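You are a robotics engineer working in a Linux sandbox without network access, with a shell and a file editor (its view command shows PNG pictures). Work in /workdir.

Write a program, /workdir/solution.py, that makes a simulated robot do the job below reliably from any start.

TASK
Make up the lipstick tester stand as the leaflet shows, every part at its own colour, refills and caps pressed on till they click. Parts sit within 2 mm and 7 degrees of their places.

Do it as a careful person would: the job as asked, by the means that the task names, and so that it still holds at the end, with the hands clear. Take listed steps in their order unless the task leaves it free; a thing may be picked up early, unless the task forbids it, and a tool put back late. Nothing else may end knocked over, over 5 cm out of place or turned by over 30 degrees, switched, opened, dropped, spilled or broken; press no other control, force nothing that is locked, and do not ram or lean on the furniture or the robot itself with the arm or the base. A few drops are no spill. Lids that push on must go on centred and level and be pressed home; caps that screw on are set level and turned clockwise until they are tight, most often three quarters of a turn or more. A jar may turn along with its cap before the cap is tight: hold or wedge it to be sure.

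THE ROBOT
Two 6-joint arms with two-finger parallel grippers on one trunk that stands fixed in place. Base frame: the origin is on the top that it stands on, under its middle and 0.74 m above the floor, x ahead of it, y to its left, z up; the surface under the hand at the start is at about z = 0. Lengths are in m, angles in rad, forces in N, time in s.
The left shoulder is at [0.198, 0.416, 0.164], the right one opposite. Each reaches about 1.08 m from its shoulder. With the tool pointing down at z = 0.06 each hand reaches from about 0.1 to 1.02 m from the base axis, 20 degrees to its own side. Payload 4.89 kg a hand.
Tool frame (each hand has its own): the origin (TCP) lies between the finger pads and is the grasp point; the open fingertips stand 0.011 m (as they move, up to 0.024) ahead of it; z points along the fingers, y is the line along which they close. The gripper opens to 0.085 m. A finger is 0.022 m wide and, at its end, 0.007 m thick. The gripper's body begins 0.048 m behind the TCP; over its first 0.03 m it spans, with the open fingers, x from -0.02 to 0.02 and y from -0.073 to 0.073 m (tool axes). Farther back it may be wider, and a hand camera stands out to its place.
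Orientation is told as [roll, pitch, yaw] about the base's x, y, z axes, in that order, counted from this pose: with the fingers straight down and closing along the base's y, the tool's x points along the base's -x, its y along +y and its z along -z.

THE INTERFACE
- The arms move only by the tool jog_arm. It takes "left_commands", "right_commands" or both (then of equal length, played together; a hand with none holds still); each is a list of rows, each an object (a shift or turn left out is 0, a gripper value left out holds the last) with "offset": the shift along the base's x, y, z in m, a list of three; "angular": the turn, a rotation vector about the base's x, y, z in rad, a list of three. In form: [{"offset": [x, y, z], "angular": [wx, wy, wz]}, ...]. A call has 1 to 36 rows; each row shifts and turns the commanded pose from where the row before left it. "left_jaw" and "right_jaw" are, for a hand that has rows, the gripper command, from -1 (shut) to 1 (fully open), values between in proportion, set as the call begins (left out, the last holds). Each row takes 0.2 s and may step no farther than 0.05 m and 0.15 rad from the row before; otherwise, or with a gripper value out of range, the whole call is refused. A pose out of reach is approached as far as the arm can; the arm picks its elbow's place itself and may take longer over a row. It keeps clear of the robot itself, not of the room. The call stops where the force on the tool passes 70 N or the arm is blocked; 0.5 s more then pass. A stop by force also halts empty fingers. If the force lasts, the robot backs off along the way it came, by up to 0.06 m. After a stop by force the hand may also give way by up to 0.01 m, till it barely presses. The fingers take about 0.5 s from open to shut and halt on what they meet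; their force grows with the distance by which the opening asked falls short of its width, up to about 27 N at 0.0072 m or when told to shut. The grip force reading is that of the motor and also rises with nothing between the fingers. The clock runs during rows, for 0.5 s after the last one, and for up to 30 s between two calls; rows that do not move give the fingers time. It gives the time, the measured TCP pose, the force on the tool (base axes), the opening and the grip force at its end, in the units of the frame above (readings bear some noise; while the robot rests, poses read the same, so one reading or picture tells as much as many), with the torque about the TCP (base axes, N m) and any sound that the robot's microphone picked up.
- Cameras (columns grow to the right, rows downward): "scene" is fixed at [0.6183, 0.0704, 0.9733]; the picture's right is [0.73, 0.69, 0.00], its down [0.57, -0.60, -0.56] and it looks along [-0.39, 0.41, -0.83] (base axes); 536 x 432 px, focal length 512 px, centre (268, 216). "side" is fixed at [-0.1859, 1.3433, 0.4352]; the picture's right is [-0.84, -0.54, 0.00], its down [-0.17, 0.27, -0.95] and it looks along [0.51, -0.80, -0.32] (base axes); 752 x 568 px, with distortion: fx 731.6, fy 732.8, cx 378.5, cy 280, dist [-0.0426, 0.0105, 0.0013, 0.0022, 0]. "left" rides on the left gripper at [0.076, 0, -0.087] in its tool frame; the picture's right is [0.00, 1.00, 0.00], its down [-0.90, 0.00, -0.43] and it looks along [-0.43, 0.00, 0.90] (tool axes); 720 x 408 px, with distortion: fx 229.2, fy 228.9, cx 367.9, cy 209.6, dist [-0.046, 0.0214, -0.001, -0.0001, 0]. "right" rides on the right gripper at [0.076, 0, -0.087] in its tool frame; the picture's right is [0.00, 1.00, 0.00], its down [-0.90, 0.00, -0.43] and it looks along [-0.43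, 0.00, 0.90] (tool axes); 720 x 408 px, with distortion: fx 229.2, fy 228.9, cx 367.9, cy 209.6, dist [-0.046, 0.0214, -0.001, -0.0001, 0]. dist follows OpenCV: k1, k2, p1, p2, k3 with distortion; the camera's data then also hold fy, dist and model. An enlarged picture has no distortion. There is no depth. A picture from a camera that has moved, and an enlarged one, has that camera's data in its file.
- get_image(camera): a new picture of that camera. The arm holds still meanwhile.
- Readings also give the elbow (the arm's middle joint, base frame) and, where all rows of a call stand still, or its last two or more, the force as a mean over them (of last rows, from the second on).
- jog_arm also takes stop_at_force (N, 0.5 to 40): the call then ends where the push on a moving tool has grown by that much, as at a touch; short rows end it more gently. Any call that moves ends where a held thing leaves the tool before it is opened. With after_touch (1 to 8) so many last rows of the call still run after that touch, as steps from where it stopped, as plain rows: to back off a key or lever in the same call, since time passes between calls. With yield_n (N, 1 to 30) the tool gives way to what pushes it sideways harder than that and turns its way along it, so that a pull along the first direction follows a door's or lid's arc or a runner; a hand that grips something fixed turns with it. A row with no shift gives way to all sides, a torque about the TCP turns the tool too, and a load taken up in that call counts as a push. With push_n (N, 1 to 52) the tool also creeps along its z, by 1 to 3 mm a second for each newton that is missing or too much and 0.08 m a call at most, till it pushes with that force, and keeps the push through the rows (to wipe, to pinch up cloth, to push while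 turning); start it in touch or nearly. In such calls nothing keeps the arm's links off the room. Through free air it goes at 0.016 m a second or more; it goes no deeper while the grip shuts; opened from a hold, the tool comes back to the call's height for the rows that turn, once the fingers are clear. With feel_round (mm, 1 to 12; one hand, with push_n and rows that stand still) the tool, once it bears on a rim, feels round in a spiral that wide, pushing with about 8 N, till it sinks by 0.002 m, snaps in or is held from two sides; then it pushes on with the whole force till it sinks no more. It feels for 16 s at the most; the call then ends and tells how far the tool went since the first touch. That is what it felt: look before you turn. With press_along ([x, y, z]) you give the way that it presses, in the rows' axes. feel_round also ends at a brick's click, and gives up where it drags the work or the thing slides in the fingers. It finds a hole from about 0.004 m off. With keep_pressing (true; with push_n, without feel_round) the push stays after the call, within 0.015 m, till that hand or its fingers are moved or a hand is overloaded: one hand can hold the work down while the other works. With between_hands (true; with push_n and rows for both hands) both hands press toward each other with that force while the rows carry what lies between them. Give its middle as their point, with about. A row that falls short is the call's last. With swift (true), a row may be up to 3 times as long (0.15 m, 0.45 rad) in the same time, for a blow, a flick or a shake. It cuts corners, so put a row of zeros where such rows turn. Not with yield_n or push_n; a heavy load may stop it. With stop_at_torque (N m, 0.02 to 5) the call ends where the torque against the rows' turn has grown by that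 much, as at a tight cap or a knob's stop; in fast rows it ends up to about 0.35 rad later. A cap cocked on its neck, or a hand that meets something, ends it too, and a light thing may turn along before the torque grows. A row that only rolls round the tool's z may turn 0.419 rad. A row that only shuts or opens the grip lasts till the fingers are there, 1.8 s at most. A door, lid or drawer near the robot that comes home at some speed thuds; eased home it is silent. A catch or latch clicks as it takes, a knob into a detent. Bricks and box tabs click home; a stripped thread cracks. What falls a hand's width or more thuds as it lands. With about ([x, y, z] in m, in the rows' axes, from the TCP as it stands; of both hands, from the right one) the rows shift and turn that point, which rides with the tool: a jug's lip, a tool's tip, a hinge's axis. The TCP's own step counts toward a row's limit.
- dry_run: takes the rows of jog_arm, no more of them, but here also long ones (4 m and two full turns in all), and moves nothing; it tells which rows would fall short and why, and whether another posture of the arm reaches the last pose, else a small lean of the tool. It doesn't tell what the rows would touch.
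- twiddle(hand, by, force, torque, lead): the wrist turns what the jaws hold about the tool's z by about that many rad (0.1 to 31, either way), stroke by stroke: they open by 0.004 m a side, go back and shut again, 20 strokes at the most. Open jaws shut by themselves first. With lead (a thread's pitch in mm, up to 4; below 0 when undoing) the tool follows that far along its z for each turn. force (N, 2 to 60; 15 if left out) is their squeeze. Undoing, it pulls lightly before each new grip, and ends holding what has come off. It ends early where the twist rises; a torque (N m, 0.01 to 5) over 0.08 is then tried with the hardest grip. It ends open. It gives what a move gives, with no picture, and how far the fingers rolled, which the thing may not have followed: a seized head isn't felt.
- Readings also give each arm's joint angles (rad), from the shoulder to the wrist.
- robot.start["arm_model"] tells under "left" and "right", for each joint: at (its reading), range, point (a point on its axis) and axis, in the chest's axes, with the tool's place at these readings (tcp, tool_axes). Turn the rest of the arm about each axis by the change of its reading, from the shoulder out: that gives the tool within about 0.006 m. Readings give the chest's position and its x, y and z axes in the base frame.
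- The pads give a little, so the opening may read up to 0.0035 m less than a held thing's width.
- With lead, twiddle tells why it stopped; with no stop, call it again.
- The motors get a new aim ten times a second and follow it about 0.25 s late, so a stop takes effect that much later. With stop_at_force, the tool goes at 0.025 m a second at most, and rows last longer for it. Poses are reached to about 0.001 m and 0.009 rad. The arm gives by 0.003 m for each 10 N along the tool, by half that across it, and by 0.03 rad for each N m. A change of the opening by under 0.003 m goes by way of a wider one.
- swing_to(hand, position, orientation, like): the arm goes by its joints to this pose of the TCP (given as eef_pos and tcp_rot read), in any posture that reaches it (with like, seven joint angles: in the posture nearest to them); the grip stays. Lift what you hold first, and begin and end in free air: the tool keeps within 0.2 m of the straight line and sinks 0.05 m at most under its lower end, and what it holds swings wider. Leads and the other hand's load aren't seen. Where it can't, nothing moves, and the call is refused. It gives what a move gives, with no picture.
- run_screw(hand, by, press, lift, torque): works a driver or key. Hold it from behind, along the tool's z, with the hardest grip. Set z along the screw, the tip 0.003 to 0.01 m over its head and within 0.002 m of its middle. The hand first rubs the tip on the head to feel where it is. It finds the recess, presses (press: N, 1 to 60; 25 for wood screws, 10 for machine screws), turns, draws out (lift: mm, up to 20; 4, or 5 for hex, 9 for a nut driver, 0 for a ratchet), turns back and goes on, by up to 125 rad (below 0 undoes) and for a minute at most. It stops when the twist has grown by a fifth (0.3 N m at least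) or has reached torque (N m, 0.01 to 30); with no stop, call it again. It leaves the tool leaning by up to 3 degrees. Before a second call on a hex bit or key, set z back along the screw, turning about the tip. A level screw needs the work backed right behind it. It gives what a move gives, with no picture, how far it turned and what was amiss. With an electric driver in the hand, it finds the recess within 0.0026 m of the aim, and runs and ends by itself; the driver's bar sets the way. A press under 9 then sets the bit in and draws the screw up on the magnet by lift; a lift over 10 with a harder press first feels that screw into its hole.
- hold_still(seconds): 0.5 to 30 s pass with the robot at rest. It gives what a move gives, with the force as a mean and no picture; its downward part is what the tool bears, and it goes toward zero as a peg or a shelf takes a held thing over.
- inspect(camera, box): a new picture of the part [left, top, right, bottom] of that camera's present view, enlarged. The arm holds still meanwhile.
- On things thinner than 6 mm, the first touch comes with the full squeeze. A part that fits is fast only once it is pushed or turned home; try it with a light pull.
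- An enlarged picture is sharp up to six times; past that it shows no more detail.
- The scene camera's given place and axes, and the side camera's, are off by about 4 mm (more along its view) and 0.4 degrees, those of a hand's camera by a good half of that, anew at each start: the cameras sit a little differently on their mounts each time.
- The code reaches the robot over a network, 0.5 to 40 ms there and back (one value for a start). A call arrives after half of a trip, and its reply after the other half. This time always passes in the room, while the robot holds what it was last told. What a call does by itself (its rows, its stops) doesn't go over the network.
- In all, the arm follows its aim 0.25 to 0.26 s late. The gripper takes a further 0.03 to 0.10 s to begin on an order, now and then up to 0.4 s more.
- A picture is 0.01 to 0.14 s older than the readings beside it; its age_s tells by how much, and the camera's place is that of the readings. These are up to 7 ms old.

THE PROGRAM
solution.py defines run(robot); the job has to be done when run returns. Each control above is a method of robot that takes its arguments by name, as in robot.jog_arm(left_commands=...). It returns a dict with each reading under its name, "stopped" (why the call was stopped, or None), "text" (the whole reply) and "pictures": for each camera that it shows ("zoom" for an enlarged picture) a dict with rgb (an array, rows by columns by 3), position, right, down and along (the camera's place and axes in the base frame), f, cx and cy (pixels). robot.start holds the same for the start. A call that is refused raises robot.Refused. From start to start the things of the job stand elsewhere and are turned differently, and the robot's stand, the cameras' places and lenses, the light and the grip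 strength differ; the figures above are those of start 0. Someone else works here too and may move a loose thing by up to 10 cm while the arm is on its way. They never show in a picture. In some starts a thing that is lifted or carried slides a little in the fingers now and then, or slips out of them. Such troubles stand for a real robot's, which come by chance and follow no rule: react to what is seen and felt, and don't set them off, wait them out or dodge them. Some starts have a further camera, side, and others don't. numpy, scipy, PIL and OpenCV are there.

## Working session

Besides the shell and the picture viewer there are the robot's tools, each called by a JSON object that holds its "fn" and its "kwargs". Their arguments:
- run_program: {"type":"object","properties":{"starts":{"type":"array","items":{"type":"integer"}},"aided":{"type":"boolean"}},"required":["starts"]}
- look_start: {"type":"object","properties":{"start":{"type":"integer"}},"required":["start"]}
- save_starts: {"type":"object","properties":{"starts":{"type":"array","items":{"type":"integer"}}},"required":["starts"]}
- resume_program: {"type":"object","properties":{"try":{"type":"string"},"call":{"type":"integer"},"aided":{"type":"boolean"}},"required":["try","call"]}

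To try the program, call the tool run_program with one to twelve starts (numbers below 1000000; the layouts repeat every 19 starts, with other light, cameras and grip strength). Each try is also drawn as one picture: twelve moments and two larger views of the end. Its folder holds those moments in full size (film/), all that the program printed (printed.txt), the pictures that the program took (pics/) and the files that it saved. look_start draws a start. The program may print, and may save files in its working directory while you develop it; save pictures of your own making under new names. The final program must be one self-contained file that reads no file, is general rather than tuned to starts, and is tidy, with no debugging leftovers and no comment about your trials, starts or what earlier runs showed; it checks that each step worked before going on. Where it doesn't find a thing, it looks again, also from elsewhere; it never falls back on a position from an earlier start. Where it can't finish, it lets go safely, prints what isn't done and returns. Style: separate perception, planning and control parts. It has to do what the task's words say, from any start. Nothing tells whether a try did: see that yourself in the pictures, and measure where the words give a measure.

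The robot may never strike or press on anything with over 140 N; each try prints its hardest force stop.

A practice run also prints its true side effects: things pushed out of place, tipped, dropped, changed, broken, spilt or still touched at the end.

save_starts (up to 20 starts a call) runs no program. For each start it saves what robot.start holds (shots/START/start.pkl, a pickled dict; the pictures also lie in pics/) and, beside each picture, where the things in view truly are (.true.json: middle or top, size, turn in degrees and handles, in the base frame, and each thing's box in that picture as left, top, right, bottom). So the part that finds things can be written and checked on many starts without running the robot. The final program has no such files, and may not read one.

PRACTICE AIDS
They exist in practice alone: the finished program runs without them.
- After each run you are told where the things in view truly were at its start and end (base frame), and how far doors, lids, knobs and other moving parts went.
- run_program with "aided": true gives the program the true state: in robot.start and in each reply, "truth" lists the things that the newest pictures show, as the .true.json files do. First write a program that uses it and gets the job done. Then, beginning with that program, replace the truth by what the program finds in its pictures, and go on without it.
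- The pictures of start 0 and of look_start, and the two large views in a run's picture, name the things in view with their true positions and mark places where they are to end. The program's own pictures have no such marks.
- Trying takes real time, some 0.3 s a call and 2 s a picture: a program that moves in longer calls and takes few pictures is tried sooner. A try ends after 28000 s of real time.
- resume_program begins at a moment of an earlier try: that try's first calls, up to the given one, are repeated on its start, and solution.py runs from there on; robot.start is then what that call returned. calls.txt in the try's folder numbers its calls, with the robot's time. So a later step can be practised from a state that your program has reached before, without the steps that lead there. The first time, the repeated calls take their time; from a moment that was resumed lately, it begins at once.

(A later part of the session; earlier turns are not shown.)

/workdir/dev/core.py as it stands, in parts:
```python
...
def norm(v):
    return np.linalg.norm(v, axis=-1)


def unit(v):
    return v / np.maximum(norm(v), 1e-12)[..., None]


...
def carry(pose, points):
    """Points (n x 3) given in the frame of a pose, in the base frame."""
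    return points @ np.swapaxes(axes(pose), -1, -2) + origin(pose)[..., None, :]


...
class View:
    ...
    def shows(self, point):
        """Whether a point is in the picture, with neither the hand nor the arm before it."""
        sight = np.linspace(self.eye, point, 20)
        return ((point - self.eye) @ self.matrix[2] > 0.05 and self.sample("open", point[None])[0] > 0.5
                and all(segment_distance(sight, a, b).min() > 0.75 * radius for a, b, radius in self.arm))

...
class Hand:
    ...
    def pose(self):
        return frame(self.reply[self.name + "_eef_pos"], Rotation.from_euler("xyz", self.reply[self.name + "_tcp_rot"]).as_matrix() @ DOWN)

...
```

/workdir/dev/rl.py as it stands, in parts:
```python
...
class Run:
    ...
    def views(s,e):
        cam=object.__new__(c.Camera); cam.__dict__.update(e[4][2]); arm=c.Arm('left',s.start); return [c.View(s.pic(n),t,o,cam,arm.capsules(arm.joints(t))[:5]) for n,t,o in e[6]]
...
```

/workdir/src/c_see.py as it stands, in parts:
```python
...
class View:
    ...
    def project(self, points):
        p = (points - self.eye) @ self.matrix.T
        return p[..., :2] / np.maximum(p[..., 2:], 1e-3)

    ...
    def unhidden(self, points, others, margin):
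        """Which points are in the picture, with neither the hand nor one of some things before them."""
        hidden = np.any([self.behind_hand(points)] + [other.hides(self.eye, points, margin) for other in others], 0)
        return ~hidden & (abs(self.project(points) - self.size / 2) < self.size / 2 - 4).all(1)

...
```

```bash
cd /workdir && cat > dev/t10.py <<'E'
import sys; sys.path.insert(0,'/workdir/dev')
from rl import *
R=Run(sys.argv[1])
T={t['name']:t for _,_,r in R.calls[:1] for t in r.get('truth',[]) or []}
ev=[e for e in R.events if e[0]=='find_sign'][0]
vs=R.views(ev); s=ev[3]
tiles=[]
for side in (1,-1):
    best=max(vs,key=lambda v: side*(c.unit(v.eye-s.middle)@s.pose[:3,1])*v.unhidden(s.corners,(),0).mean()/c.norm(v.eye-s.middle))
    src=best.project(c.carry(s.pose,np.array([(-.08*-side,0,.11),(.08*-side,0,.11),(.08*-side,0,-.01),(-.08*-side,0,-.01)])))
    H=cv2.getPerspectiveTransform(np.float32(src),np.float32([(0,0),(400,0),(400,300),(0,300)]))
    tiles.append(cv2.warpPerspective(best.rgb if hasattr(best,'rgb') else best.picture,H,(400,300)))
cv2.imwrite('/workdir/v/a.png',np.hstack(tiles)[...,::-1])
E
sed -n 1,140p src/c_see.py
```

```text
# ======================================================================================
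# Perception
# ======================================================================================

WOOD = np.exp([0.17, 0.0, -0.29])


def ramp(x, start, end):
    return np.clip((x - start) / (end - start), 0, 1)


def band(x, low, high, soft):
    return ramp(x, low - soft, low + soft) * ramp(x, high + soft, high - soft)


class Camera:
    """The hand camera: its seat on the tool and its colour balance, both learnt from its pictures."""

    def __init__(self, picture, tool):
        self.told = self.offset = given_axes(picture).T @ (picture["position"] - origin(tool))
        self.mount, self.twist = axes(tool).T @ given_axes(picture), np.zeros(3)
        self.gain = np.ones(3, np.float32) / 120

    def balance(self, views):
        """Scales the channels so that the wooden table gets one fixed colour."""
        pixels = np.concatenate([v.rgb[:v.rgb.shape[0] // 2:3, ::3].reshape(-1, 3) for v in views]) + 1.0
        warmth = np.log(pixels[:, 0] / pixels[:, 2])
        wood = (warmth > 0.2) & (pixels.sum(1) > 150)
        for _ in range(3):
            wood = (abs(warmth - np.median(warmth[wood])) < 0.12) & (pixels.sum(1) > 150)
        self.gain = np.float32(WOOD / np.median(pixels[wood] / pixels[wood, 1:2], 0) / np.median(pixels[wood, 1]))


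def given_axes(picture):
    u, _, v = np.linalg.svd(np.array([picture["right"], picture["down"], picture["along"]]).T)
    return u @ v


class View:
    """A picture of the hand camera, free of distortion, with soft maps of what each pixel shows."""

    def __init__(self, picture, tool, opening, camera, arm=()):
        self.tool, self.opening, self.camera, self.arm, self.given = tool, opening, camera, arm, given_axes(picture)
        self.lens = np.array([[picture["f"], 0, picture["cx"]], [0, picture.get("fy", picture["f"]), picture["cy"]], [0, 0, 1]])
        self.rgb, self.maps, self.found = np.ascontiguousarray(picture["rgb"]), {}, {}
        if "dist" in picture:
            self.rgb = cv2.undistort(self.rgb, self.lens, np.array(picture["dist"], float))
        self.size = np.array(self.rgb.shape[1::-1])

    @property
    def eye(self):
        return origin(self.tool) + self.given @ self.camera.offset

    @property
    def matrix(self):
        """Takes a point, counted from the eye, to homogeneous pixels."""
        return self.lens @ (self.given @ cv2.Rodrigues(self.camera.twist)[0]).T

    def project(self, points):
        p = (points - self.eye) @ self.matrix.T
        return p[..., :2] / np.maximum(p[..., 2:], 1e-3)

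    def scale(self, point):
        """Pixels per metre at a point."""
        return self.lens[0, 0] / max((point - self.eye) @ self.matrix[2], 1e-3)

    def faces(self, points):
        return ((points - self.eye) @ self.matrix[2]).min() > 0.01

    def rays(self, pixels):
        return unit(np.c_[pixels, np.ones(len(pixels))] @ np.linalg.inv(self.matrix).T)

    def on_level(self, pixels, height):
        rays = self.rays(pixels)
        return self.eye + rays * ((height - self.eye[2]) / np.minimum(rays[:, 2], -1e-3))[:, None]

    def sample(self, name, points):
        """A map's values at points of the room; 0 outside the picture."""
        pixels = self.project(points)
        return ndimage.map_coordinates(self.bytes(name), [pixels[..., 1], pixels[..., 0]], np.float32, order=1) / 255

    def behind_hand(self, points):
        to_tool = np.linalg.inv(self.tool)
        eye, points = carry(to_tool, self.eye[None])[0], carry(to_tool, points)
        return np.any([solid.hides(eye, points, 0.001) for solid in hand_solids(self.opening)[1:]], 0)

    def unhidden(self, points, others, margin):
        """Which points are in the picture, with neither the hand nor one of some things before them."""
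        hidden = np.any([self.behind_hand(points)] + [other.hides(self.eye, points, margin) for other in others], 0)
        return ~hidden & (abs(self.project(points) - self.size / 2) < self.size / 2 - 4).all(1)

    def shows(self, point):
        """Whether a point is in the picture, with neither the hand nor the arm before it."""
        sight = np.linspace(self.eye, point, 20)
        return ((point - self.eye) @ self.matrix[2] > 0.05 and self.sample("open", point[None])[0] > 0.5
                and all(segment_distance(sight, a, b).min() > 0.75 * radius for a, b, radius in self.arm))

    def balanced(self):
        return cv2.GaussianBlur(np.float32(self.rgb), (0, 0), 0.6) * self.camera.gain

    def bytes(self, name):
        if not self.maps:
            self.maps = {name: np.uint8(255 * np.clip(values, 0, 1) + 0.5) for name, values in self.make_maps()}
        return self.maps[name]

    def __getitem__(self, name):
        return self.bytes(name) * np.float32(1 / 255)

    def make_maps(self):
        """For each pixel: how clear of the hand it is, how light, and how like each paint."""
        mask = np.ones(self.rgb.shape[:2], np.float32)
        for solid in hand_solids(self.opening):
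            corners = carry(self.tool, solid.points)
            if self.faces(corners):
                cv2.fillConvexPoly(mask, cv2.convexHull(np.int32(self.project(corners))), 0)
        r, g, b = cv2.split(self.balanced())
        total = r + g + b + 0.1
        hue, strength, light = np.degrees(np.arctan2(b - g, r - g)), np.hypot(b - g, r - g) / total, total / 3
        colours = {
            "red": band(hue, -14, 7, 2) * ramp(strength, 0.17, 0.26),
            "orange": band(hue, -38, -15, 2) * ramp(strength, 0.16, 0.22),
            "pink": band(hue, -2, 26, 3) * band(strength - 0.1 * ramp(hue, 6, 10) * ramp(strength, 0.2, 0.3), 0.09, 0.27, 0.025),
            "purple": band(hue, 27, 80, 3) * ramp(strength, 0.06, 0.11)}
        yield from colours.items()
        yield "any", np.max(list(colours.values()), 0)
        yield "open", mask
        yield "light", light / 2
        yield "gold", band(hue, -75, -40, 2) * ramp(strength, 0.15, 0.19)
        yield "table", band(hue, -68, -42, 3) * band(strength, 0.075, 0.15, 0.012) * ramp(light, 0.25, 0.35)
        yield "grey", ramp(strength, 0.085, 0.06)
        yield "pale", ramp(strength, 0.08, 0.06) * ramp(light, 0.5, 0.7)
        yield "brown", band(hue, -44, -12, 3) * band(strength, 0.055, 0.18, 0.015) * ramp(light, 0.75, 0.6)

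    def without(self, outlines):
        """A copy in which the pixels within some outlines in the room tell nothing."""
        view, mask = copy.copy(self), np.ones_like(self.bytes("open"))
        for points in filter(self.faces, outlines):
            cv2.fillConvexPoly(mask, cv2.convexHull(np.int32(self.project(points))), 0)
```

```bash
cd /workdir && cat > dev/t10.py <<'E'
import sys; sys.path.insert(0,'/workdir/dev')
from rl import *
R=Run(sys.argv[1])
rows=[]
ev=[e for e in R.events if e[0]=='find_sign'][0]
vs0=R.views(ev); s=ev[3]
e2=[e for e in R.events if e[0]=='see_seated' and e[2][0]==c.SIGN and len(e[6])>1]
for vs,s in ((vs0,s),(sum((R.views(e) for e in e2),[]),e2[-1][3])):
  tiles=[]
  for side in (1,-1):
    best=max(vs,key=lambda v: side*(c.unit(v.eye-s.middle)@s.pose[:3,1])*v.unhidden(s.corners,(),0).mean()/c.norm(v.eye-s.middle))
    src=best.project(c.carry(s.pose,np.array([(.08*side,0,.11),(-.08*side,0,.11),(-.08*side,0,-.01),(.08*side,0,-.01)])))
    H=cv2.getPerspectiveTransform(np.float32(src),np.float32([(0,0),(400,0),(400,300),(0,300)]))
    tiles.append(cv2.warpPerspective(best.rgb,H,(400,300)))
  rows.append(np.hstack(tiles))
# leaflet
T=None
for _,_,r in R.calls:
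    for t in r.get('truth',[]) or []:
        if t['name']=='leaflet' and t['centre'][1]>0.3: T=t
print(T)
ctr=np.array(T['centre'])
best=max(vs0,key=lambda v: float(v.shows(ctr))*(c.unit(ctr-v.eye)@v.given[:,2]))
im=np.vstack(rows); b=cv2.resize(best.rgb,(800,453))
cv2.imwrite('/workdir/v/a.png',np.vstack([im,b])[...,::-1])
E
OMP_NUM_THREADS=1 python3 dev/t10.py 029_start144
```

```text
{'name': 'leaflet', 'centre': [0.617, 0.617, 0.133], 'size': [0.42, 0.193, 0.265], 'yaw': -90.0, 'tilt': 0, 'foot_top_z': [0.0, 0.265]}
```

View /workdir/v/a.png

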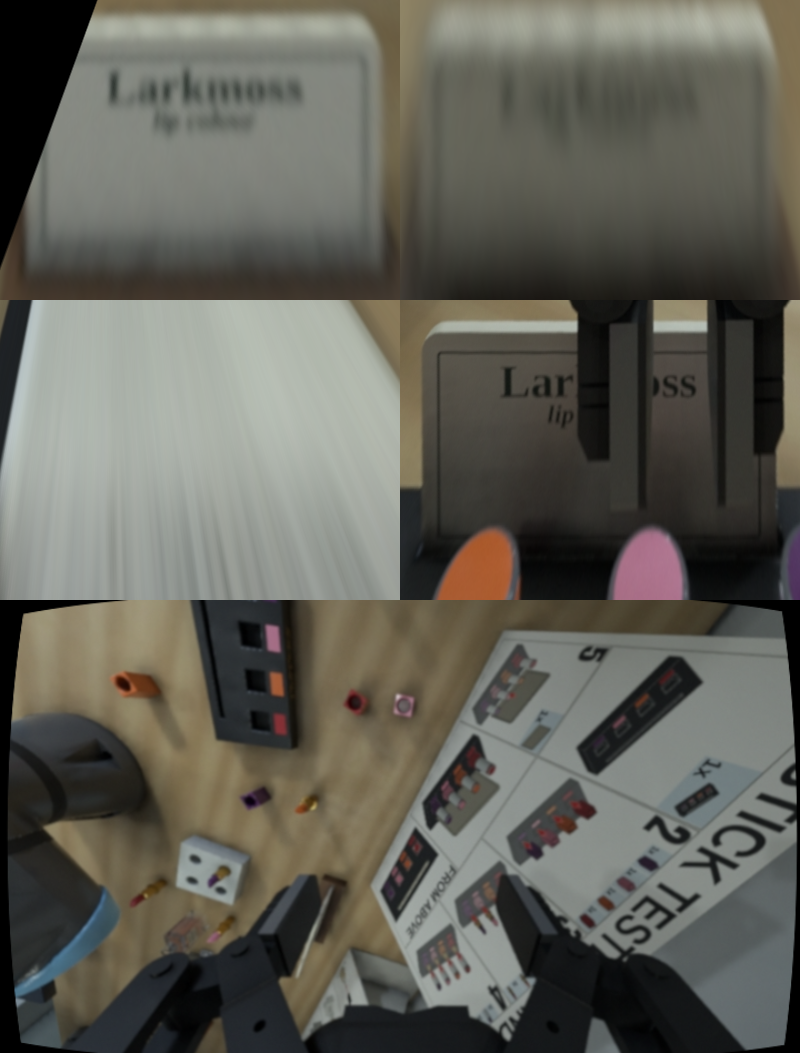

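```bash
cd /workdir && sed -n 140,351p src/c_see.py
```

```text
            cv2.fillConvexPoly(mask, cv2.convexHull(np.int32(self.project(points))), 0)
        view.maps = {name: values if name == "light" else values * mask for name, values in self.maps.items()}
        return view

    def patches(self, colour):
        """The middle pixels of the patches of one colour."""
        if colour not in self.found:
            zoom = max(1, round(self.lens[0, 0] / 230))
            mask = cv2.morphologyEx(np.uint8(self[colour] > 0.5), cv2.MORPH_CLOSE, np.ones((2 * zoom - 1,) * 2, np.uint8))
            _, _, stats, middles = cv2.connectedComponentsWithStats(cv2.morphologyEx(mask, cv2.MORPH_OPEN, np.ones((3, 3), np.uint8)))
            self.found[colour] = middles[1:][stats[1:, 4] >= 12 * zoom ** 2]
        return self.found[colour]


class Window:
    """The part of a view round one thing, in which its shape is drawn and held against the picture."""

    def __init__(self, view, thing, margin=0.008):
        self.view, self.scale = view, view.scale(thing.middle)
        pixels = view.project(thing.corners)
        low = np.clip(pixels.min(0) - margin * self.scale, 0, view.size - 2).astype(int)
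        high = np.clip(pixels.max(0) + margin * self.scale, low + 2, view.size).astype(int)
        self.step = max(1.0, np.sqrt(np.prod(high - low)) / 45)
        count = np.maximum((high - low) / self.step, 1).astype(int)
        xs, ys = (a + (np.arange(n) + 0.5) * (b - a) / n - 0.5 for a, b, n in zip(low, high, count))
        self.pixels = np.stack(np.meshgrid(xs, ys), -1).reshape(-1, 2)

        def cut(name):
            part = np.float32(view.bytes(name)[low[1]:high[1], low[0]:high[0]]) / 255
            return cv2.resize(part, count.tolist(), interpolation=cv2.INTER_AREA).ravel()
        self.table, self.open = cut("table"), cut("open")
        self.seen = {s.side: cut(thing.colour if s.side == "colour" else s.side) for s in SHAPES[thing.kind] if s.side != "clear"}
        self.weight = np.sqrt(np.clip(sum(self.seen.values()) + self.table, 0.2 * self.open, 1))

    def outside(self, points):
        """Signed distance of each pixel from the outline of a convex solid, in pixels."""
        hull = cv2.convexHull(np.float32(self.view.project(points)))[:, 0]
        sides = np.roll(hull, -1, 0) - hull
        normals = unit(np.stack([sides[:, 1], -sides[:, 0]], -1))
        return (self.pixels @ normals.T - dot(hull, normals)).max(1)

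    def draw(self, kind, pose, blur):
        """How much of each pixel each paint covers."""
        solids = [(carry(pose, solid.points), solid.side) for solid in SHAPES[kind]]
        solids.sort(key=lambda solid: -abs((solid[0].mean(0) - self.view.eye) @ pose[:3, 2]))
        cover = {paint: 0.0 for _, paint in solids}
        for points, paint in solids:
            inside = np.clip(0.5 - self.outside(points) / (1.5 * self.step + blur * self.scale), 0, 1)
            cover = {p: c * (1 - inside) + inside * (p == paint) for p, c in cover.items()}
        return cover

    def mismatch(self, kind, pose, blur):
        cover = self.draw(kind, pose, blur)
        terms = [self.weight * (cover[paint] - seen) * (0.6 if paint == "gold" else 1) for paint, seen in self.seen.items()]
        return np.concatenate(terms + [0.4 * self.table * cover.get("clear", 0)])

    def likeness(self, thing, whole=True):
        """About 1 where the picture shows just this thing (or its painted end) at this pose, 0 or less where it does not."""
        cover = self.draw(thing.kind, thing.pose, 0)
        seen = dict(self.seen, clear=1 - np.maximum(self.table, sum(self.seen.values())))
        end = SHAPES[thing.kind][-1]
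        filled = {paint: (c * seen[paint]).sum() / ((c * np.maximum(self.open, seen[paint])).sum() + 3) for paint, c in cover.items()}
        rim = band(self.outside(carry(thing.pose, end.points)) / self.scale, 0.0015, 0.005, 0.0005)
        spill = (rim * seen[end.side]).sum() / (rim.sum() + 3)
        return (0.3 * filled[end.side] + 0.7 * min(filled.values()) if whole else filled[end.side]) - spill

    def table_round(self, thing):
        """The share of bare table in the band round the thing's outline."""
        rim = self.outside(thing.corners) > 0.002 * self.scale
        return (rim * self.table).sum() / (rim.sum() + 3)


def nudged(thing, change):
    """The thing's pose after a shift and a turn about its middle (six numbers)."""
    spin = cv2.Rodrigues(change[3:])[0]
    return frame(thing.middle + change[:3] + spin @ (origin(thing.pose) - thing.middle), spin @ axes(thing.pose))


def freedoms(thing, names):
    """Unit moves of about a millimetre: along x, y and z, round the upright (w), the thing's two tilts (t) and its spin (s)."""
    arm = 0.07 if thing.kind in ("sign", "stand", "rack") else 0.025
    moves = {"x": [np.r_[X, 0 * X]], "y": [np.r_[Y, 0 * X]], "z": [np.r_[Z, 0 * X]],
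             "w": [np.r_[0 * X, Z / arm]], "t": [np.r_[0 * X, thing.pose[:3, k] / arm] for k in (0, 1)],
             "s": [np.r_[0 * X, thing.pose[:3, 2] / (arm / 2)]]}
    return 0.001 * np.array([move for name in names for move in moves[name]])


def fit_shape(thing, views, free, blurs=(0.004, 0.002, 0.001, 0.0, 0.0)):
    """Moves a thing until its drawn shape covers what the views show; also scores the match."""
    windows = [Window(view, thing) for view in views]
    for blur in blurs:
        moves = freedoms(thing, free) if isinstance(free, str) else free
        errors = np.array([np.concatenate([w.mismatch(thing.kind, nudged(thing, move), blur) for w in windows])
                           for move in [0 * moves[0], *(0.3 * moves)]])
        slope = (errors[1:] - errors[0]) / 0.3
        square = slope @ slope.T
        step = -np.linalg.solve(square + (0.01 * np.trace(square) / len(moves) + 1e-6) * np.eye(len(moves)), slope @ errors[0])
        thing = replace(thing, pose=nudged(thing, np.clip(1.3 * step, -4, 4) @ moves))
    scores = sorted((w.likeness(thing) for w in windows), reverse=True)
    return replace(thing, score=float(np.mean(scores[:max(2, len(scores) - 2)])))


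def colour_spots(views, colour):
    """Points in the room at which patches of one colour from several views meet, each with those views."""
    owner = np.concatenate([np.full(len(v.patches(colour)), k) for k, v in enumerate(views)])
    rays = np.concatenate([v.rays(v.patches(colour)) for v in views])
    eyes = np.array([v.eye for v in views])[owner]
    a, b = np.triu_indices(len(rays), 1)
    cross = np.cross(rays[a], rays[b])
    reach = dot(np.cross(eyes[b] - eyes[a], rays[b]), cross) / np.maximum(dot(cross, cross), 1e-9)
    points = eyes[a] + reach[:, None] * rays[a]
    good = (norm(cross) > 0.2) & (abs(dot(eyes[b] - eyes[a], unit(cross))) < 0.007) & (reach > 0.08) & (abs(points[:, 2] - 0.05) < 0.055)
    points, pairs = points[good], np.c_[a, b][good]
    votes = np.clip(1.5 - norm(np.cross(points[:, None] - eyes, rays)) / 0.007, 0, 1)
    unused, spots = np.ones(len(rays), bool), []
    while unused[pairs].all(1).any():
        best = np.argmax((votes @ unused) * unused[pairs].all(1))
        used = np.union1d(np.flatnonzero((votes[best] > 0.3) & unused), pairs[best])
        across = np.eye(3) - rays[used, :, None] * rays[used, None, :]
        point = np.linalg.solve(across.sum(0), np.einsum("nij,nj->i", across, eyes[used]))
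        spots.append((point, sorted({views[k] for k in owner[used]}, key=lambda v: norm(v.eye - point))))
        unused[used] = False
    return spots


def best_views(views, point, count=5):
    """The nearest views that have a free sight of a point."""
    return sorted((v for v in views if v.shows(point)), key=lambda v: -v.scale(point))[:count]


def swatch_middles(pose):
    return carry(pose, np.array([(slot_x(k), SWATCH_Y, STAND_TOP) for k in range(4)]))


def stand_likeness(poses, views, colours=None):
    """How well the views show the stand, with its row of swatches on a dark top, at each of these poses."""
    inner = np.array([square(0.008, 0.004, slot_x(k), SWATCH_Y) + STAND_TOP * Z for k in range(4)])
    gaps = np.array([(slot_x(k - 0.5), SWATCH_Y, STAND_TOP) for k in range(5)])
    top = np.array([(x, y, STAND_TOP) for x in np.linspace(-0.09, 0.09, 5) for y in (-0.01, 0.015, 0.044)])
    scores = []
    for view in views:
        swatches = np.mean([view.sample(colours[k] if colours else "any", carry(poses, inner[k])).mean(-1) for k in range(4)], 0)
        wrong = view.sample("any", carry(poses, gaps)).mean(-1) + view.sample("table", carry(poses, top)).mean(-1)
        scores.append(swatches - wrong)
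    return np.sort(scores, 0)[-4:].mean(0)


def find_stand(views, colours=None):
    """The stand, and the colours of its swatches from one end to the other."""
    poses = []
    for view in views:
        marks = [(colour, point) for colour in COLOURS for point in view.on_level(view.patches(colour), STAND_TOP)]
        for (colour, a), (other, b) in itertools.permutations(marks, 2):
            steps = int(round(norm(b - a) / PITCH))
            if colour != other and 1 <= steps <= 3 and abs(norm(b - a) - steps * PITCH) < 0.004:
                for first in range(4 - steps):
                    if not colours or (colours[first], colours[first + steps]) == (colour, other):
                        poses.append(standing(a, bearing(b - a)) @ frame((-slot_x(first), -SWATCH_Y, -STAND_TOP)))
    if not poses:
        return None, colours
    scores = stand_likeness(np.array(poses), views, colours)
    stand = Thing("stand", "", poses[scores.argmax()], scores.max())
    shares = np.array([sum(v.sample(colour, swatch_middles(stand.pose)) for v in views) for colour in COLOURS])
    order = max(itertools.permutations(range(4)), key=lambda p: shares[p, range(4)].sum())
    return (stand if stand.score > 0.35 else None), colours or [COLOURS[k] for k in order]


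class Grid:
    """Square cells over a part of the table."""

    def __init__(self, low, high, cell):
        self.low, self.cell = np.array(low[:2], float), cell
        self.shape = tuple(int(n) for n in np.ceil((np.array(high[:2]) - self.low) / cell))[::-1]

    def cells(self, points):
        return (points[..., :2] - self.low) / self.cell

    def point(self, row, column):
        return np.r_[self.low + self.cell * np.array([column, row]), 0]

    def warp(self, view, image, height):
        """A view's map as it lies on the level plane at this height."""
        plane = view.matrix @ np.c_[self.cell * X, self.cell * Y, np.r_[self.low, height] - view.eye]
        warped = cv2.warpPerspective(image, plane, self.shape[::-1], flags=cv2.INTER_LINEAR | cv2.WARP_INVERSE_MAP)
        depth = plane[2, 0] * np.arange(self.shape[1]) + plane[2, 1] * np.arange(self.shape[0])[:, None] + plane[2, 2]
        return warped * (depth > 0.03)


TABLE_GRID = Grid((-0.25, -0.6), (0.85, 1.2), 0.003)


def find_sign(views):
    """The header sign: a pale upright plate in a brown holder."""
    brown = np.sort([TABLE_GRID.warp(v, v["brown"], 0.012) for v in views], 0)[-3:].mean(0)
    smooth = cv2.GaussianBlur(np.float32(brown), (0, 0), 7)
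    peaks = np.argwhere((smooth == ndimage.maximum_filter(smooth, 25)) & (smooth > 0.1))
    plate = np.array([(x, 0, z) for x in np.linspace(-0.064, 0.064, 5) for z in (0.03, 0.06, 0.092)])
    ledge = np.array([(x, y, 0.012) for x in np.linspace(-0.068, 0.068, 5) for y in (-0.012, 0.012)])
    signs = []
    for peak in sorted(peaks, key=lambda p: -smooth[tuple(p)])[:6]:
        centre = TABLE_GRID.point(*peak)
        near = best_views(views, centre + 0.05 * Z, 6)
        if len(near) < 2:
            continue
        yaw, far, aside = (a.ravel() for a in np.meshgrid(np.radians(np.arange(0, 180, 4)), np.linspace(-0.05, 0.05, 11), np.linspace(-0.016, 0.016, 9)))
        poses = standing(centre + SIGN_FOOT * Z + far[:, None] * heading(yaw) + aside[:, None] * heading(yaw + np.pi / 2), yaw)
        pale = np.mean([(v.sample("pale", carry(poses, plate)) - v.sample("table", carry(poses, plate))).mean(1) for v in near], 0)
        held = np.mean([v.sample("brown", carry(poses, ledge)).mean(1) for v in near], 0)
        best = np.argmax(pale + 2 * held)
        sign = fit_shape(Thing("sign", "", poses[best]), near, "xyw")
        signs.append(replace(sign, score=min(sign.score, 2 * held[best])))
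    return max((sign for sign in signs if sign.score > 0.15), key=lambda sign: sign.score, default=None)
```

```bash
cd /workdir && cat src/d_fine.py
```

```text
FAINTEST_BORE, CLOSE_SCALE = 0.19, 1500


class Edges:
    """Points on the visible edges of a thing in one view, each with the place where the picture has that edge."""

    def __init__(self, thing, view, reach, others=()):
        self.view = view
        eye = carry(np.linalg.inv(thing.pose), view.eye[None])[0]
        points, ways, inward, paints = [], [], [], []
        for solid in thing.outlines:
            for start, end, into in solid.edges(eye):
                count = int(np.clip(norm(end - start) / 0.0015, 12 if thing.kind == "sign" and start[1] != end[1] else 1, 24))
                for share in (np.arange(count) + 1) / (count + 1):
                    points.append(start + share * (end - start))
                    ways.append(unit(end - start))
                    inward.append(into)
                    paints.append((solid.side or solid.ends).replace("colour", thing.colour))
        points, ways, inward, paints = map(np.array, (points, ways, inward, paints))
        places = carry(thing.pose, points)
        pixels = view.project(places)
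        keep = view.unhidden(places, others, 0.001) & (places[:, 2] > -0.003)
        for solid in SHAPES[thing.kind] if thing.kind == "refill" else ():
            keep &= ~solid.hides(eye, points, -0.0002)
        if thing.kind == "refill":
            keep &= points[:, 2] < 0.054
        self.points, self.paints, pixels, places = points[keep], paints[keep], pixels[keep], places[keep]
        self.ways = ways[keep]
        way, into = (view.project(places + 1e-4 * v[keep] @ axes(thing.pose).T) - pixels for v in (ways, inward))
        self.normals = unit(way)[:, ::-1] * (1, -1)
        self.normals *= np.where(dot(self.normals, into) > 0, -1, 1)[:, None]
        self.scale = view.scale(thing.middle)
        self.search(pixels, unit(way), norm(into) > 0, max(reach * self.scale, 1.5))

    def search(self, pixels, ways, sided, reach):
        """Looks along each normal for the strongest step that has the right paint on its inner side."""
        steps = np.arange(-np.ceil(reach) - 3, np.ceil(reach) + 3.1, 0.5)
        line = pixels[:, None] + steps[:, None] * self.normals[:, None]

        def along_normals(image):
            strips = [cv2.remap(image, np.float32(line + side * ways[:, None]), None, cv2.INTER_LINEAR,
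                                borderMode=cv2.BORDER_REPLICATE) for side in (-1.5, 0, 1.5)] if len(line) else [line[..., 0]]
            return np.mean(strips, 0)
        slope = ndimage.gaussian_filter1d(np.atleast_3d(along_normals(self.view.balanced())), 1.5, axis=1, order=1)
        strength = 2 * norm(slope)
        liking = np.ones_like(strength)
        for paint in set(self.paints[sided]) & {*COLOURS, "any", "pale"}:
            rows = sided & (self.paints == paint)
            cover = along_normals(self.view[paint])[rows]
            liking[rows, 5:-5] = 0.1 + np.clip(cover[:, :-10] - cover[:, 10:], 0, 1)
        peaks = (strength >= np.roll(strength, 1, 1)) & (strength >= np.roll(strength, -1, 1)) & (abs(steps) <= reach)
        merit = peaks * np.sqrt(strength) * liking * np.exp(-(steps / reach) ** 2)
        rows, best = np.arange(len(pixels)), np.clip(merit.argmax(1), 1, len(steps) - 2)
        before, here, after = (strength[rows, best + k] for k in (-1, 0, 1))
        offsets = steps[best] + 0.25 * np.clip((after - before) / np.maximum(2 * here - before - after, 1e-6), -1, 1)
        self.targets = pixels + offsets[:, None] * self.normals
        self.trust = np.where(np.isin(self.paints, ("gold", "clear")), 0.4, 1.0)
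        self.weights = self.trust * ramp(here, 0.008, 0.03) * np.minimum(liking[rows, best] + 0.1, 1) * (merit[rows, best] > 0)

    def errors(self, pose):
        """Distances from the thing's edges at this pose to those found, in units of their likely error."""
        return dot(self.view.project(carry(pose, self.points)) - self.targets, self.normals) / (0.3 + 0.00012 * self.scale)


def solve(errors, weights, count, priors):
    """Robust least squares for a few unknowns near zero, each held loosely by its prior spread."""
    x = np.zeros(count)
    base = errors(x)
    slope = np.array([errors(0.1 * step) - base for step in np.eye(count)]) / 0.1
    for softness in (6, 4, 2.5, 1.5, 1.5, 1.5):
        w = weights / (1 + ((base + x @ slope) / softness) ** 2)
        x = -np.linalg.solve((slope * w) @ slope.T + np.diag(np.broadcast_to(priors, count) ** -2.0), (slope * w) @ base)
    return x


def fit_edges(thing, views, free, others=(), reaches=(0.002, 0.0012, 0.0007), stiffness=0.0):
    """Moves a thing until its edges lie on those in the views; its score is the share of them that do.

    A stiffness, one for each freedom, holds it near to where it began.
    """
    moved = 0.0
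    for reach in reaches:
        found = [Edges(thing, view, reach, others) for view in views]
        moves = freedoms(thing, free) if isinstance(free, str) else free

        def errors(x):
            return np.concatenate([edges.errors(nudged(thing, x @ moves)) for edges in found] + [0.1 * (moved + x)])
        weights = np.concatenate([edges.weights for edges in found])
        step = solve(errors, np.r_[weights, 100 * np.broadcast_to(stiffness, len(moves))], len(moves), 2.0)
        score = (weights * (abs(errors(step)[:len(weights)]) < 2)).sum() / (sum(edges.trust.sum() for edges in found) + 3)
        thing, moved = replace(thing, pose=nudged(thing, step @ moves), score=float(score)), moved + step
    return thing


def calibrate(camera, stand, views, others=()):
    """Finds the camera's true seat on the hand from views of the stand at rest; gives the stand's pose too."""
    for reach in (0.005, 0.003, 0.002, 0.001, 0.001):
        found = [Edges(stand, view, reach, others) for view in views]
        moves, offset, twist = freedoms(stand, "xyw"), camera.offset, camera.twist

        def errors(x):
            camera.offset, camera.twist = offset + 0.001 * x[3:6], twist + 0.002 * x[6:]
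            pose = nudged(stand, x[:3] @ moves)
            seat = np.r_[(camera.offset - camera.told) / 0.002, camera.twist / 0.004]
            return np.concatenate([edges.errors(pose) for edges in found] + [seat])
        step = solve(errors, np.concatenate([edges.weights for edges in found] + [np.full(6, 8.0)]), 9, 10.0)
        errors(step)
        stand = replace(stand, pose=nudged(stand, step[:3] @ moves))
    return stand


def find_rack(views):
    """The white rack for refills, if there is one."""
    sight = sum(TABLE_GRID.warp(v, v["open"], HEIGHT["rack"]) for v in views)
    white = np.float32(sum(TABLE_GRID.warp(v, v["pale"] * v["open"], HEIGHT["rack"]) for v in views) / np.maximum(sight, 2))
    spot = cv2.blur(white, (25, 25)) - 1.5 * cv2.blur(white, (61, 61))
    peaks = np.argwhere((spot == ndimage.maximum_filter(spot, 31)) & (spot > 0.15))
    racks = []
    for peak in sorted(peaks, key=lambda p: -spot[tuple(p)])[:4]:
        centre = TABLE_GRID.point(*peak)
        near = best_views(views, centre)
        for yaw in np.radians([0, 30, 60]) if len(near) > 1 else ():
            rough = fit_shape(Thing("rack", "", standing(centre, yaw)), near, "xyw", (0.008, 0.008, 0.005, 0.004, 0.002, 0.002, 0.0))
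            rack = fit_edges(rough, near[:3], "xyw", reaches=(0.005, 0.003, 0.002))
            if rack.score > 0.3 and max(Window(view, rack).table_round(rack) for view in near) > 0.3:
                racks.append(replace(rack, score=(rough.score + rack.score) / 2))
    return max((rack for rack in racks if rack.score > 0.4), key=lambda rack: rack.score, default=None)


def floors(point, supports):
    """The heights at which a thing may rest at this place."""
    found, covered = [], False
    for support in supports:
        inside = carry(np.linalg.inv(support.pose), point[None])[0, :2]
        beyond = (abs(inside) - SHAPES[support.kind][0].ring[0, :2]).max()
        found += [HEIGHT[support.kind]] * int(beyond < 0) + [RACK_FLOOR] * int(support.kind == "rack" and beyond < 0.015)
        found += [WELL_FLOOR] * int(support.kind == "stand" and any(norm(inside - (slot_x(k), WELL_Y)) < 0.012 for k in range(4)))
        covered |= beyond < -0.012
    return found if covered else found + [0.0]


def settled(refill, eye, supports):
    """A refill moved along the line of sight until it rests on the nearest surface, flat if it is nearly so."""
    lowest = refill.corners[:, 2].min()
    floor = min(floors(refill.middle, supports), key=lambda floor: abs(floor - lowest))
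    if abs(floor - lowest) > 0.008:
        return refill
    if abs(refill.tilt - FLAT_REFILL) < 0.22:
        way = np.sin(FLAT_REFILL) * unit(refill.pose[:3, 2] * (1, 1, 0)) + np.cos(FLAT_REFILL) * Z
        refill = replace(refill, pose=along(refill.middle - HEIGHT["refill"] / 2 * way, way))
    sight = refill.middle - eye
    return replace(refill, pose=shifted(refill.pose, sight * (floor - refill.corners[:, 2].min()) / sight[2]))


def bore_contrast(case, views, others=()):
    """How much darker the darkest of a case's mouth is than its rim, in the views that face it."""
    points = carry(case.pose, np.r_[circle(0.003, 8), circle(0.006, 12), circle(0.0088, 12), square(0.0085, 0.0085)] + 0.0355 * Z)
    contrasts = []
    for view in views:
        if unit(view.eye - case.middle) @ case.pose[:3, 2] > 0.3 and view.unhidden(points, others, 0.001).all():
            light = view.sample("light", points)
            contrasts.append(1 - np.percentile(light[:20], 15) / max(np.percentile(light[20:], 60), 0.025))
    return np.mean(contrasts) if contrasts else FAINTEST_BORE


def mouth_found(part, views, others=()):
    """A part as it is; a case turned end for end if the views show that its mouth is at the other end."""
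    if part.kind != "case":
        return part
    return max(part, turned_over(part), key=lambda case: bore_contrast(case, views, others))


def body_way(point, views, paint, reach, tilts, floor):
    """The direction from a part's foot to its coloured end, read from the paint of its body, and how sure that is."""
    tilts, headings = np.meshgrid(np.radians(tilts), np.radians(np.arange(0, 360, 12)))
    ways = (np.sin(tilts)[..., None] * heading(headings) + np.cos(tilts)[..., None] * Z).reshape(-1, 3)
    share = np.mean([v.sample(paint, point - ways[:, None] * np.linspace(0.014, reach, 6)[:, None]).mean(1) for v in views], 0)
    share *= point[2] - reach * ways[:, 2] > floor - 0.003
    return ways[share.argmax()], share.max()


def guesses(colour, point, views, floor):
    """The cases and caps that a spot of colour may belong to."""
    foot, height = point * (1, 1, 0) + floor * Z, point[2] - floor
    found = []
    if 0.008 < height < 0.036:
        found += [Thing("case", colour, standing(foot, yaw)) for yaw in np.radians([0, 30, 60])]
    if 0.003 < height < 0.02:
        found += [Thing("case", colour, along(foot + 0.011 * Z - 0.018 * way, way)) for way in heading(np.radians([0, 45, 90, 135]))]
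    if 0.034 < height < 0.06:
        found.append(Thing("cap", colour, standing(foot)))
    if -0.004 < height < 0.022:
        way, share = body_way(point, views, "grey", 0.04, [90], floor)
        found += [Thing("cap", colour, along(foot + 0.0105 * Z - 0.045 * way, way))] * int(share > 0.3)
    if -0.004 < height < 0.012:
        found.append(turned_over(Thing("cap", colour, standing(foot))))
    return found


def posture(part):
    """The freedoms that a loose part has in the way that it stands, lies or leans."""
    upright, level = abs(part.pose[2, 2]) > 1 - 1e-9, abs(part.pose[2, 2]) < 1e-9
    if part.kind == "refill" and not (upright and origin(part.pose)[2] < 0.004) and abs(part.tilt - FLAT_REFILL) > 1e-6:
        return "xyzt"
    if part.kind == "sign" and not upright:
        return ""
    if part.kind in ("case", "cap") and not upright and not level:
        return "xy"
    return "xy" if part.kind in ("cap", "refill") and upright else "xyw"


def turned_over(part):
    return replace(part, pose=part.pose @ frame(HEIGHT[part.kind] * Z, DOWN))


def colour_share(part, views):
    """How much of the colour that the views show on a part's painted end is its own."""
    end = SHAPES[part.kind][-1].points
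    points = carry(part.pose, (end + end.mean(0)) / 2)
    amounts = {colour: sum(v.sample(colour, points).sum() for v in views) for colour in COLOURS}
    return amounts[part.colour] / (sum(amounts.values()) + 1e-3)


def recognise(guess, views, supports):
    """Fits a guess to the views and scores it by its colours and by its edges.

    A leaning refill scores less; so does, from afar, a case or cap that is not upright or shows no bore.
    """
    part = fit_shape(guess, views, "xyzt" if guess.kind == "refill" else posture(guess))
    if part.score < 0.2:
        return part
    shape_score = part.score
    if part.kind == "refill" and part.tilt < 0.35:
        floor = min(floors(part.middle, supports), key=lambda floor: abs(floor - origin(part.pose)[2]))
        part = replace(part, pose=standing(part.middle * (1, 1, 0) + floor * Z))
    part = fit_edges(part, views[:3], posture(part), reaches=(0.003, 0.002))
    part = settled(part, views[0].eye, supports) if part.kind == "refill" else mouth_found(part, views)
    score = (shape_score + part.score) / 2 * ramp(colour_share(part, views), 0.1, 0.6)
    if part.kind == "refill":
        score *= 1 if part.tilt < 0.15 or abs(part.tilt - FLAT_REFILL) < 0.01 else 0.85
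    elif views[0].scale(part.middle) < CLOSE_SCALE:
        score *= 1 if part.tilt < 0.3 else 0.8
        score *= 0.5 + 0.5 * ramp(bore_contrast(part, views), 0.2, 0.5) if part.kind == "case" else 1
    return replace(part, score=float(score))


def leaning(kind, colour, point, views):
    """A case or cap that may lean in any way, fitted round a spot of its colour in close views."""
    turns = Rotation.random(250 if kind == "case" else 120, random_state=0).as_matrix()
    reach, free = (HEIGHT[kind] / 2, "xyzts") if kind == "case" else (HEIGHT[kind] - 0.002, "xyzt")
    fits = [Thing(kind, colour, frame(point - reach * way[:, 2], way)) for way in turns]
    fits = [part for part in fits if part.corners[:, 2].min() > -0.008]
    windows = [Window(view, Thing(kind, colour, standing(point - reach * Z)), 0.03) for view in views]
    fits.sort(key=lambda part: sum(norm(window.mismatch(kind, part.pose, 0.002)) ** 2 for window in windows))
    fits = sorted((fit_shape(part, views, free, (0.003, 0.002, 0.001)) for part in fits[:12]), key=lambda part: -part.score)
    for rough in (fit_shape(part, views, free, (0.001, 0.001, 0.0, 0.0)) for part in fits[:3] if part.score > 0.15):
        part = mouth_found(fit_edges(rough, views, free, reaches=(0.003, 0.002, 0.002)), views)
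        handicap = 0.035 if kind == "case" and abs(np.sin(2 * part.tilt)) > 0.5 else 0.1
        if part.corners[:, 2].min() > -0.002:
            yield replace(part, score=(rough.score + part.score) / 2 * ramp(colour_share(part, views), 0.1, 0.6) - handicap)


def spare_spots(views, colour, known):
    """The spots of one colour that belong to none of the known things, each with the nearest views of it."""
    for point, seen_in in colour_spots(views, colour):
        if not any(thing.contains(point, 0.004) for thing in known):
            nearest = best_views(views, point, 4)
            if max(COLOURS, key=lambda name: sum(v.sample(name, point + circle(0.002, 6)).sum() for v in nearest)) == colour:
                yield point, seen_in[:5]


def candidates(views, fixtures, supports):
    """All that may be a loose case, refill or cap in the views."""
    swatches = [carry(fixtures[0].pose, square(0.013, 0.008, slot_x(k), SWATCH_Y) + STAND_TOP * Z) for k in range(4)]
    for colour in COLOURS:
        for point, near in spare_spots(views, colour, fixtures):
            heights = set(floors(point, supports))
            for floor in heights - {RACK_FLOOR}:
                for guess in guesses(colour, point, near, floor):
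                    if floor or max(Window(view, guess).table_round(guess) for view in near) > 0.3:
                        yield recognise(guess, near, supports)
            for floor in heights | {0.0}:
                way, share = body_way(point, near, "gold", 0.046, [0, 20, 45, 65, 80, 95], floor)
                if floor == RACK_FLOOR and abs(point[2] - floor - 0.05) < 0.015:
                    yield recognise(Thing("refill", colour, standing(point * (1, 1, 0) + floor * Z)), near, supports)
                elif share > 0.25:
                    yield recognise(Thing("refill", colour, along(point - 0.05 * way, way)), near, supports)
            if near[0].scale(point) > CLOSE_SCALE:
                yield from leaning("case", colour, point, [view.without(swatches) for view in near])
                yield from leaning("cap", colour, point, near)


def shown_whole(part, views):
    return sum(view.unhidden(part.corners, (), 0).all() for view in views) > 1


def find_parts(views, scene):
    """The loose cases, refills and caps that the views show: at most one of each sort, and one in each place."""
    def merit(part):
        known = scene.loose.get(part.key)
        expected = bool(known) and norm(known.middle - part.middle) < 0.008
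        rejected = sum(other.key == part.key and norm(np.subtract(other.ends, part.ends)).max() < 0.015 for other in scene.rejected)
        return max(part.score - 0.2 + 0.1 * expected - 0.15 * rejected, 0) ** 2

    parts = [part for part in candidates(views, scene.fixtures(), scene.supports()) if part.score > 0.25 and part.key not in scene.seated]
    keys, places, best = sorted({part.key for part in parts}), [], {}
    for part in sorted(parts, key=lambda part: -part.score):
        place = next((k for k, other in enumerate(places) if segment_distance(part.middle, *other.ends) < 0.016), len(places))
        places += [part] * (place == len(places))
        best.setdefault((place, keys.index(part.key)), part)
    merits = np.zeros((len(places), len(keys)))
    for cell, part in best.items():
        merits[cell] = merit(part)
    return [best[cell] for cell in zip(*linear_sum_assignment(merits, maximize=True)) if merits[cell] > 0]
```

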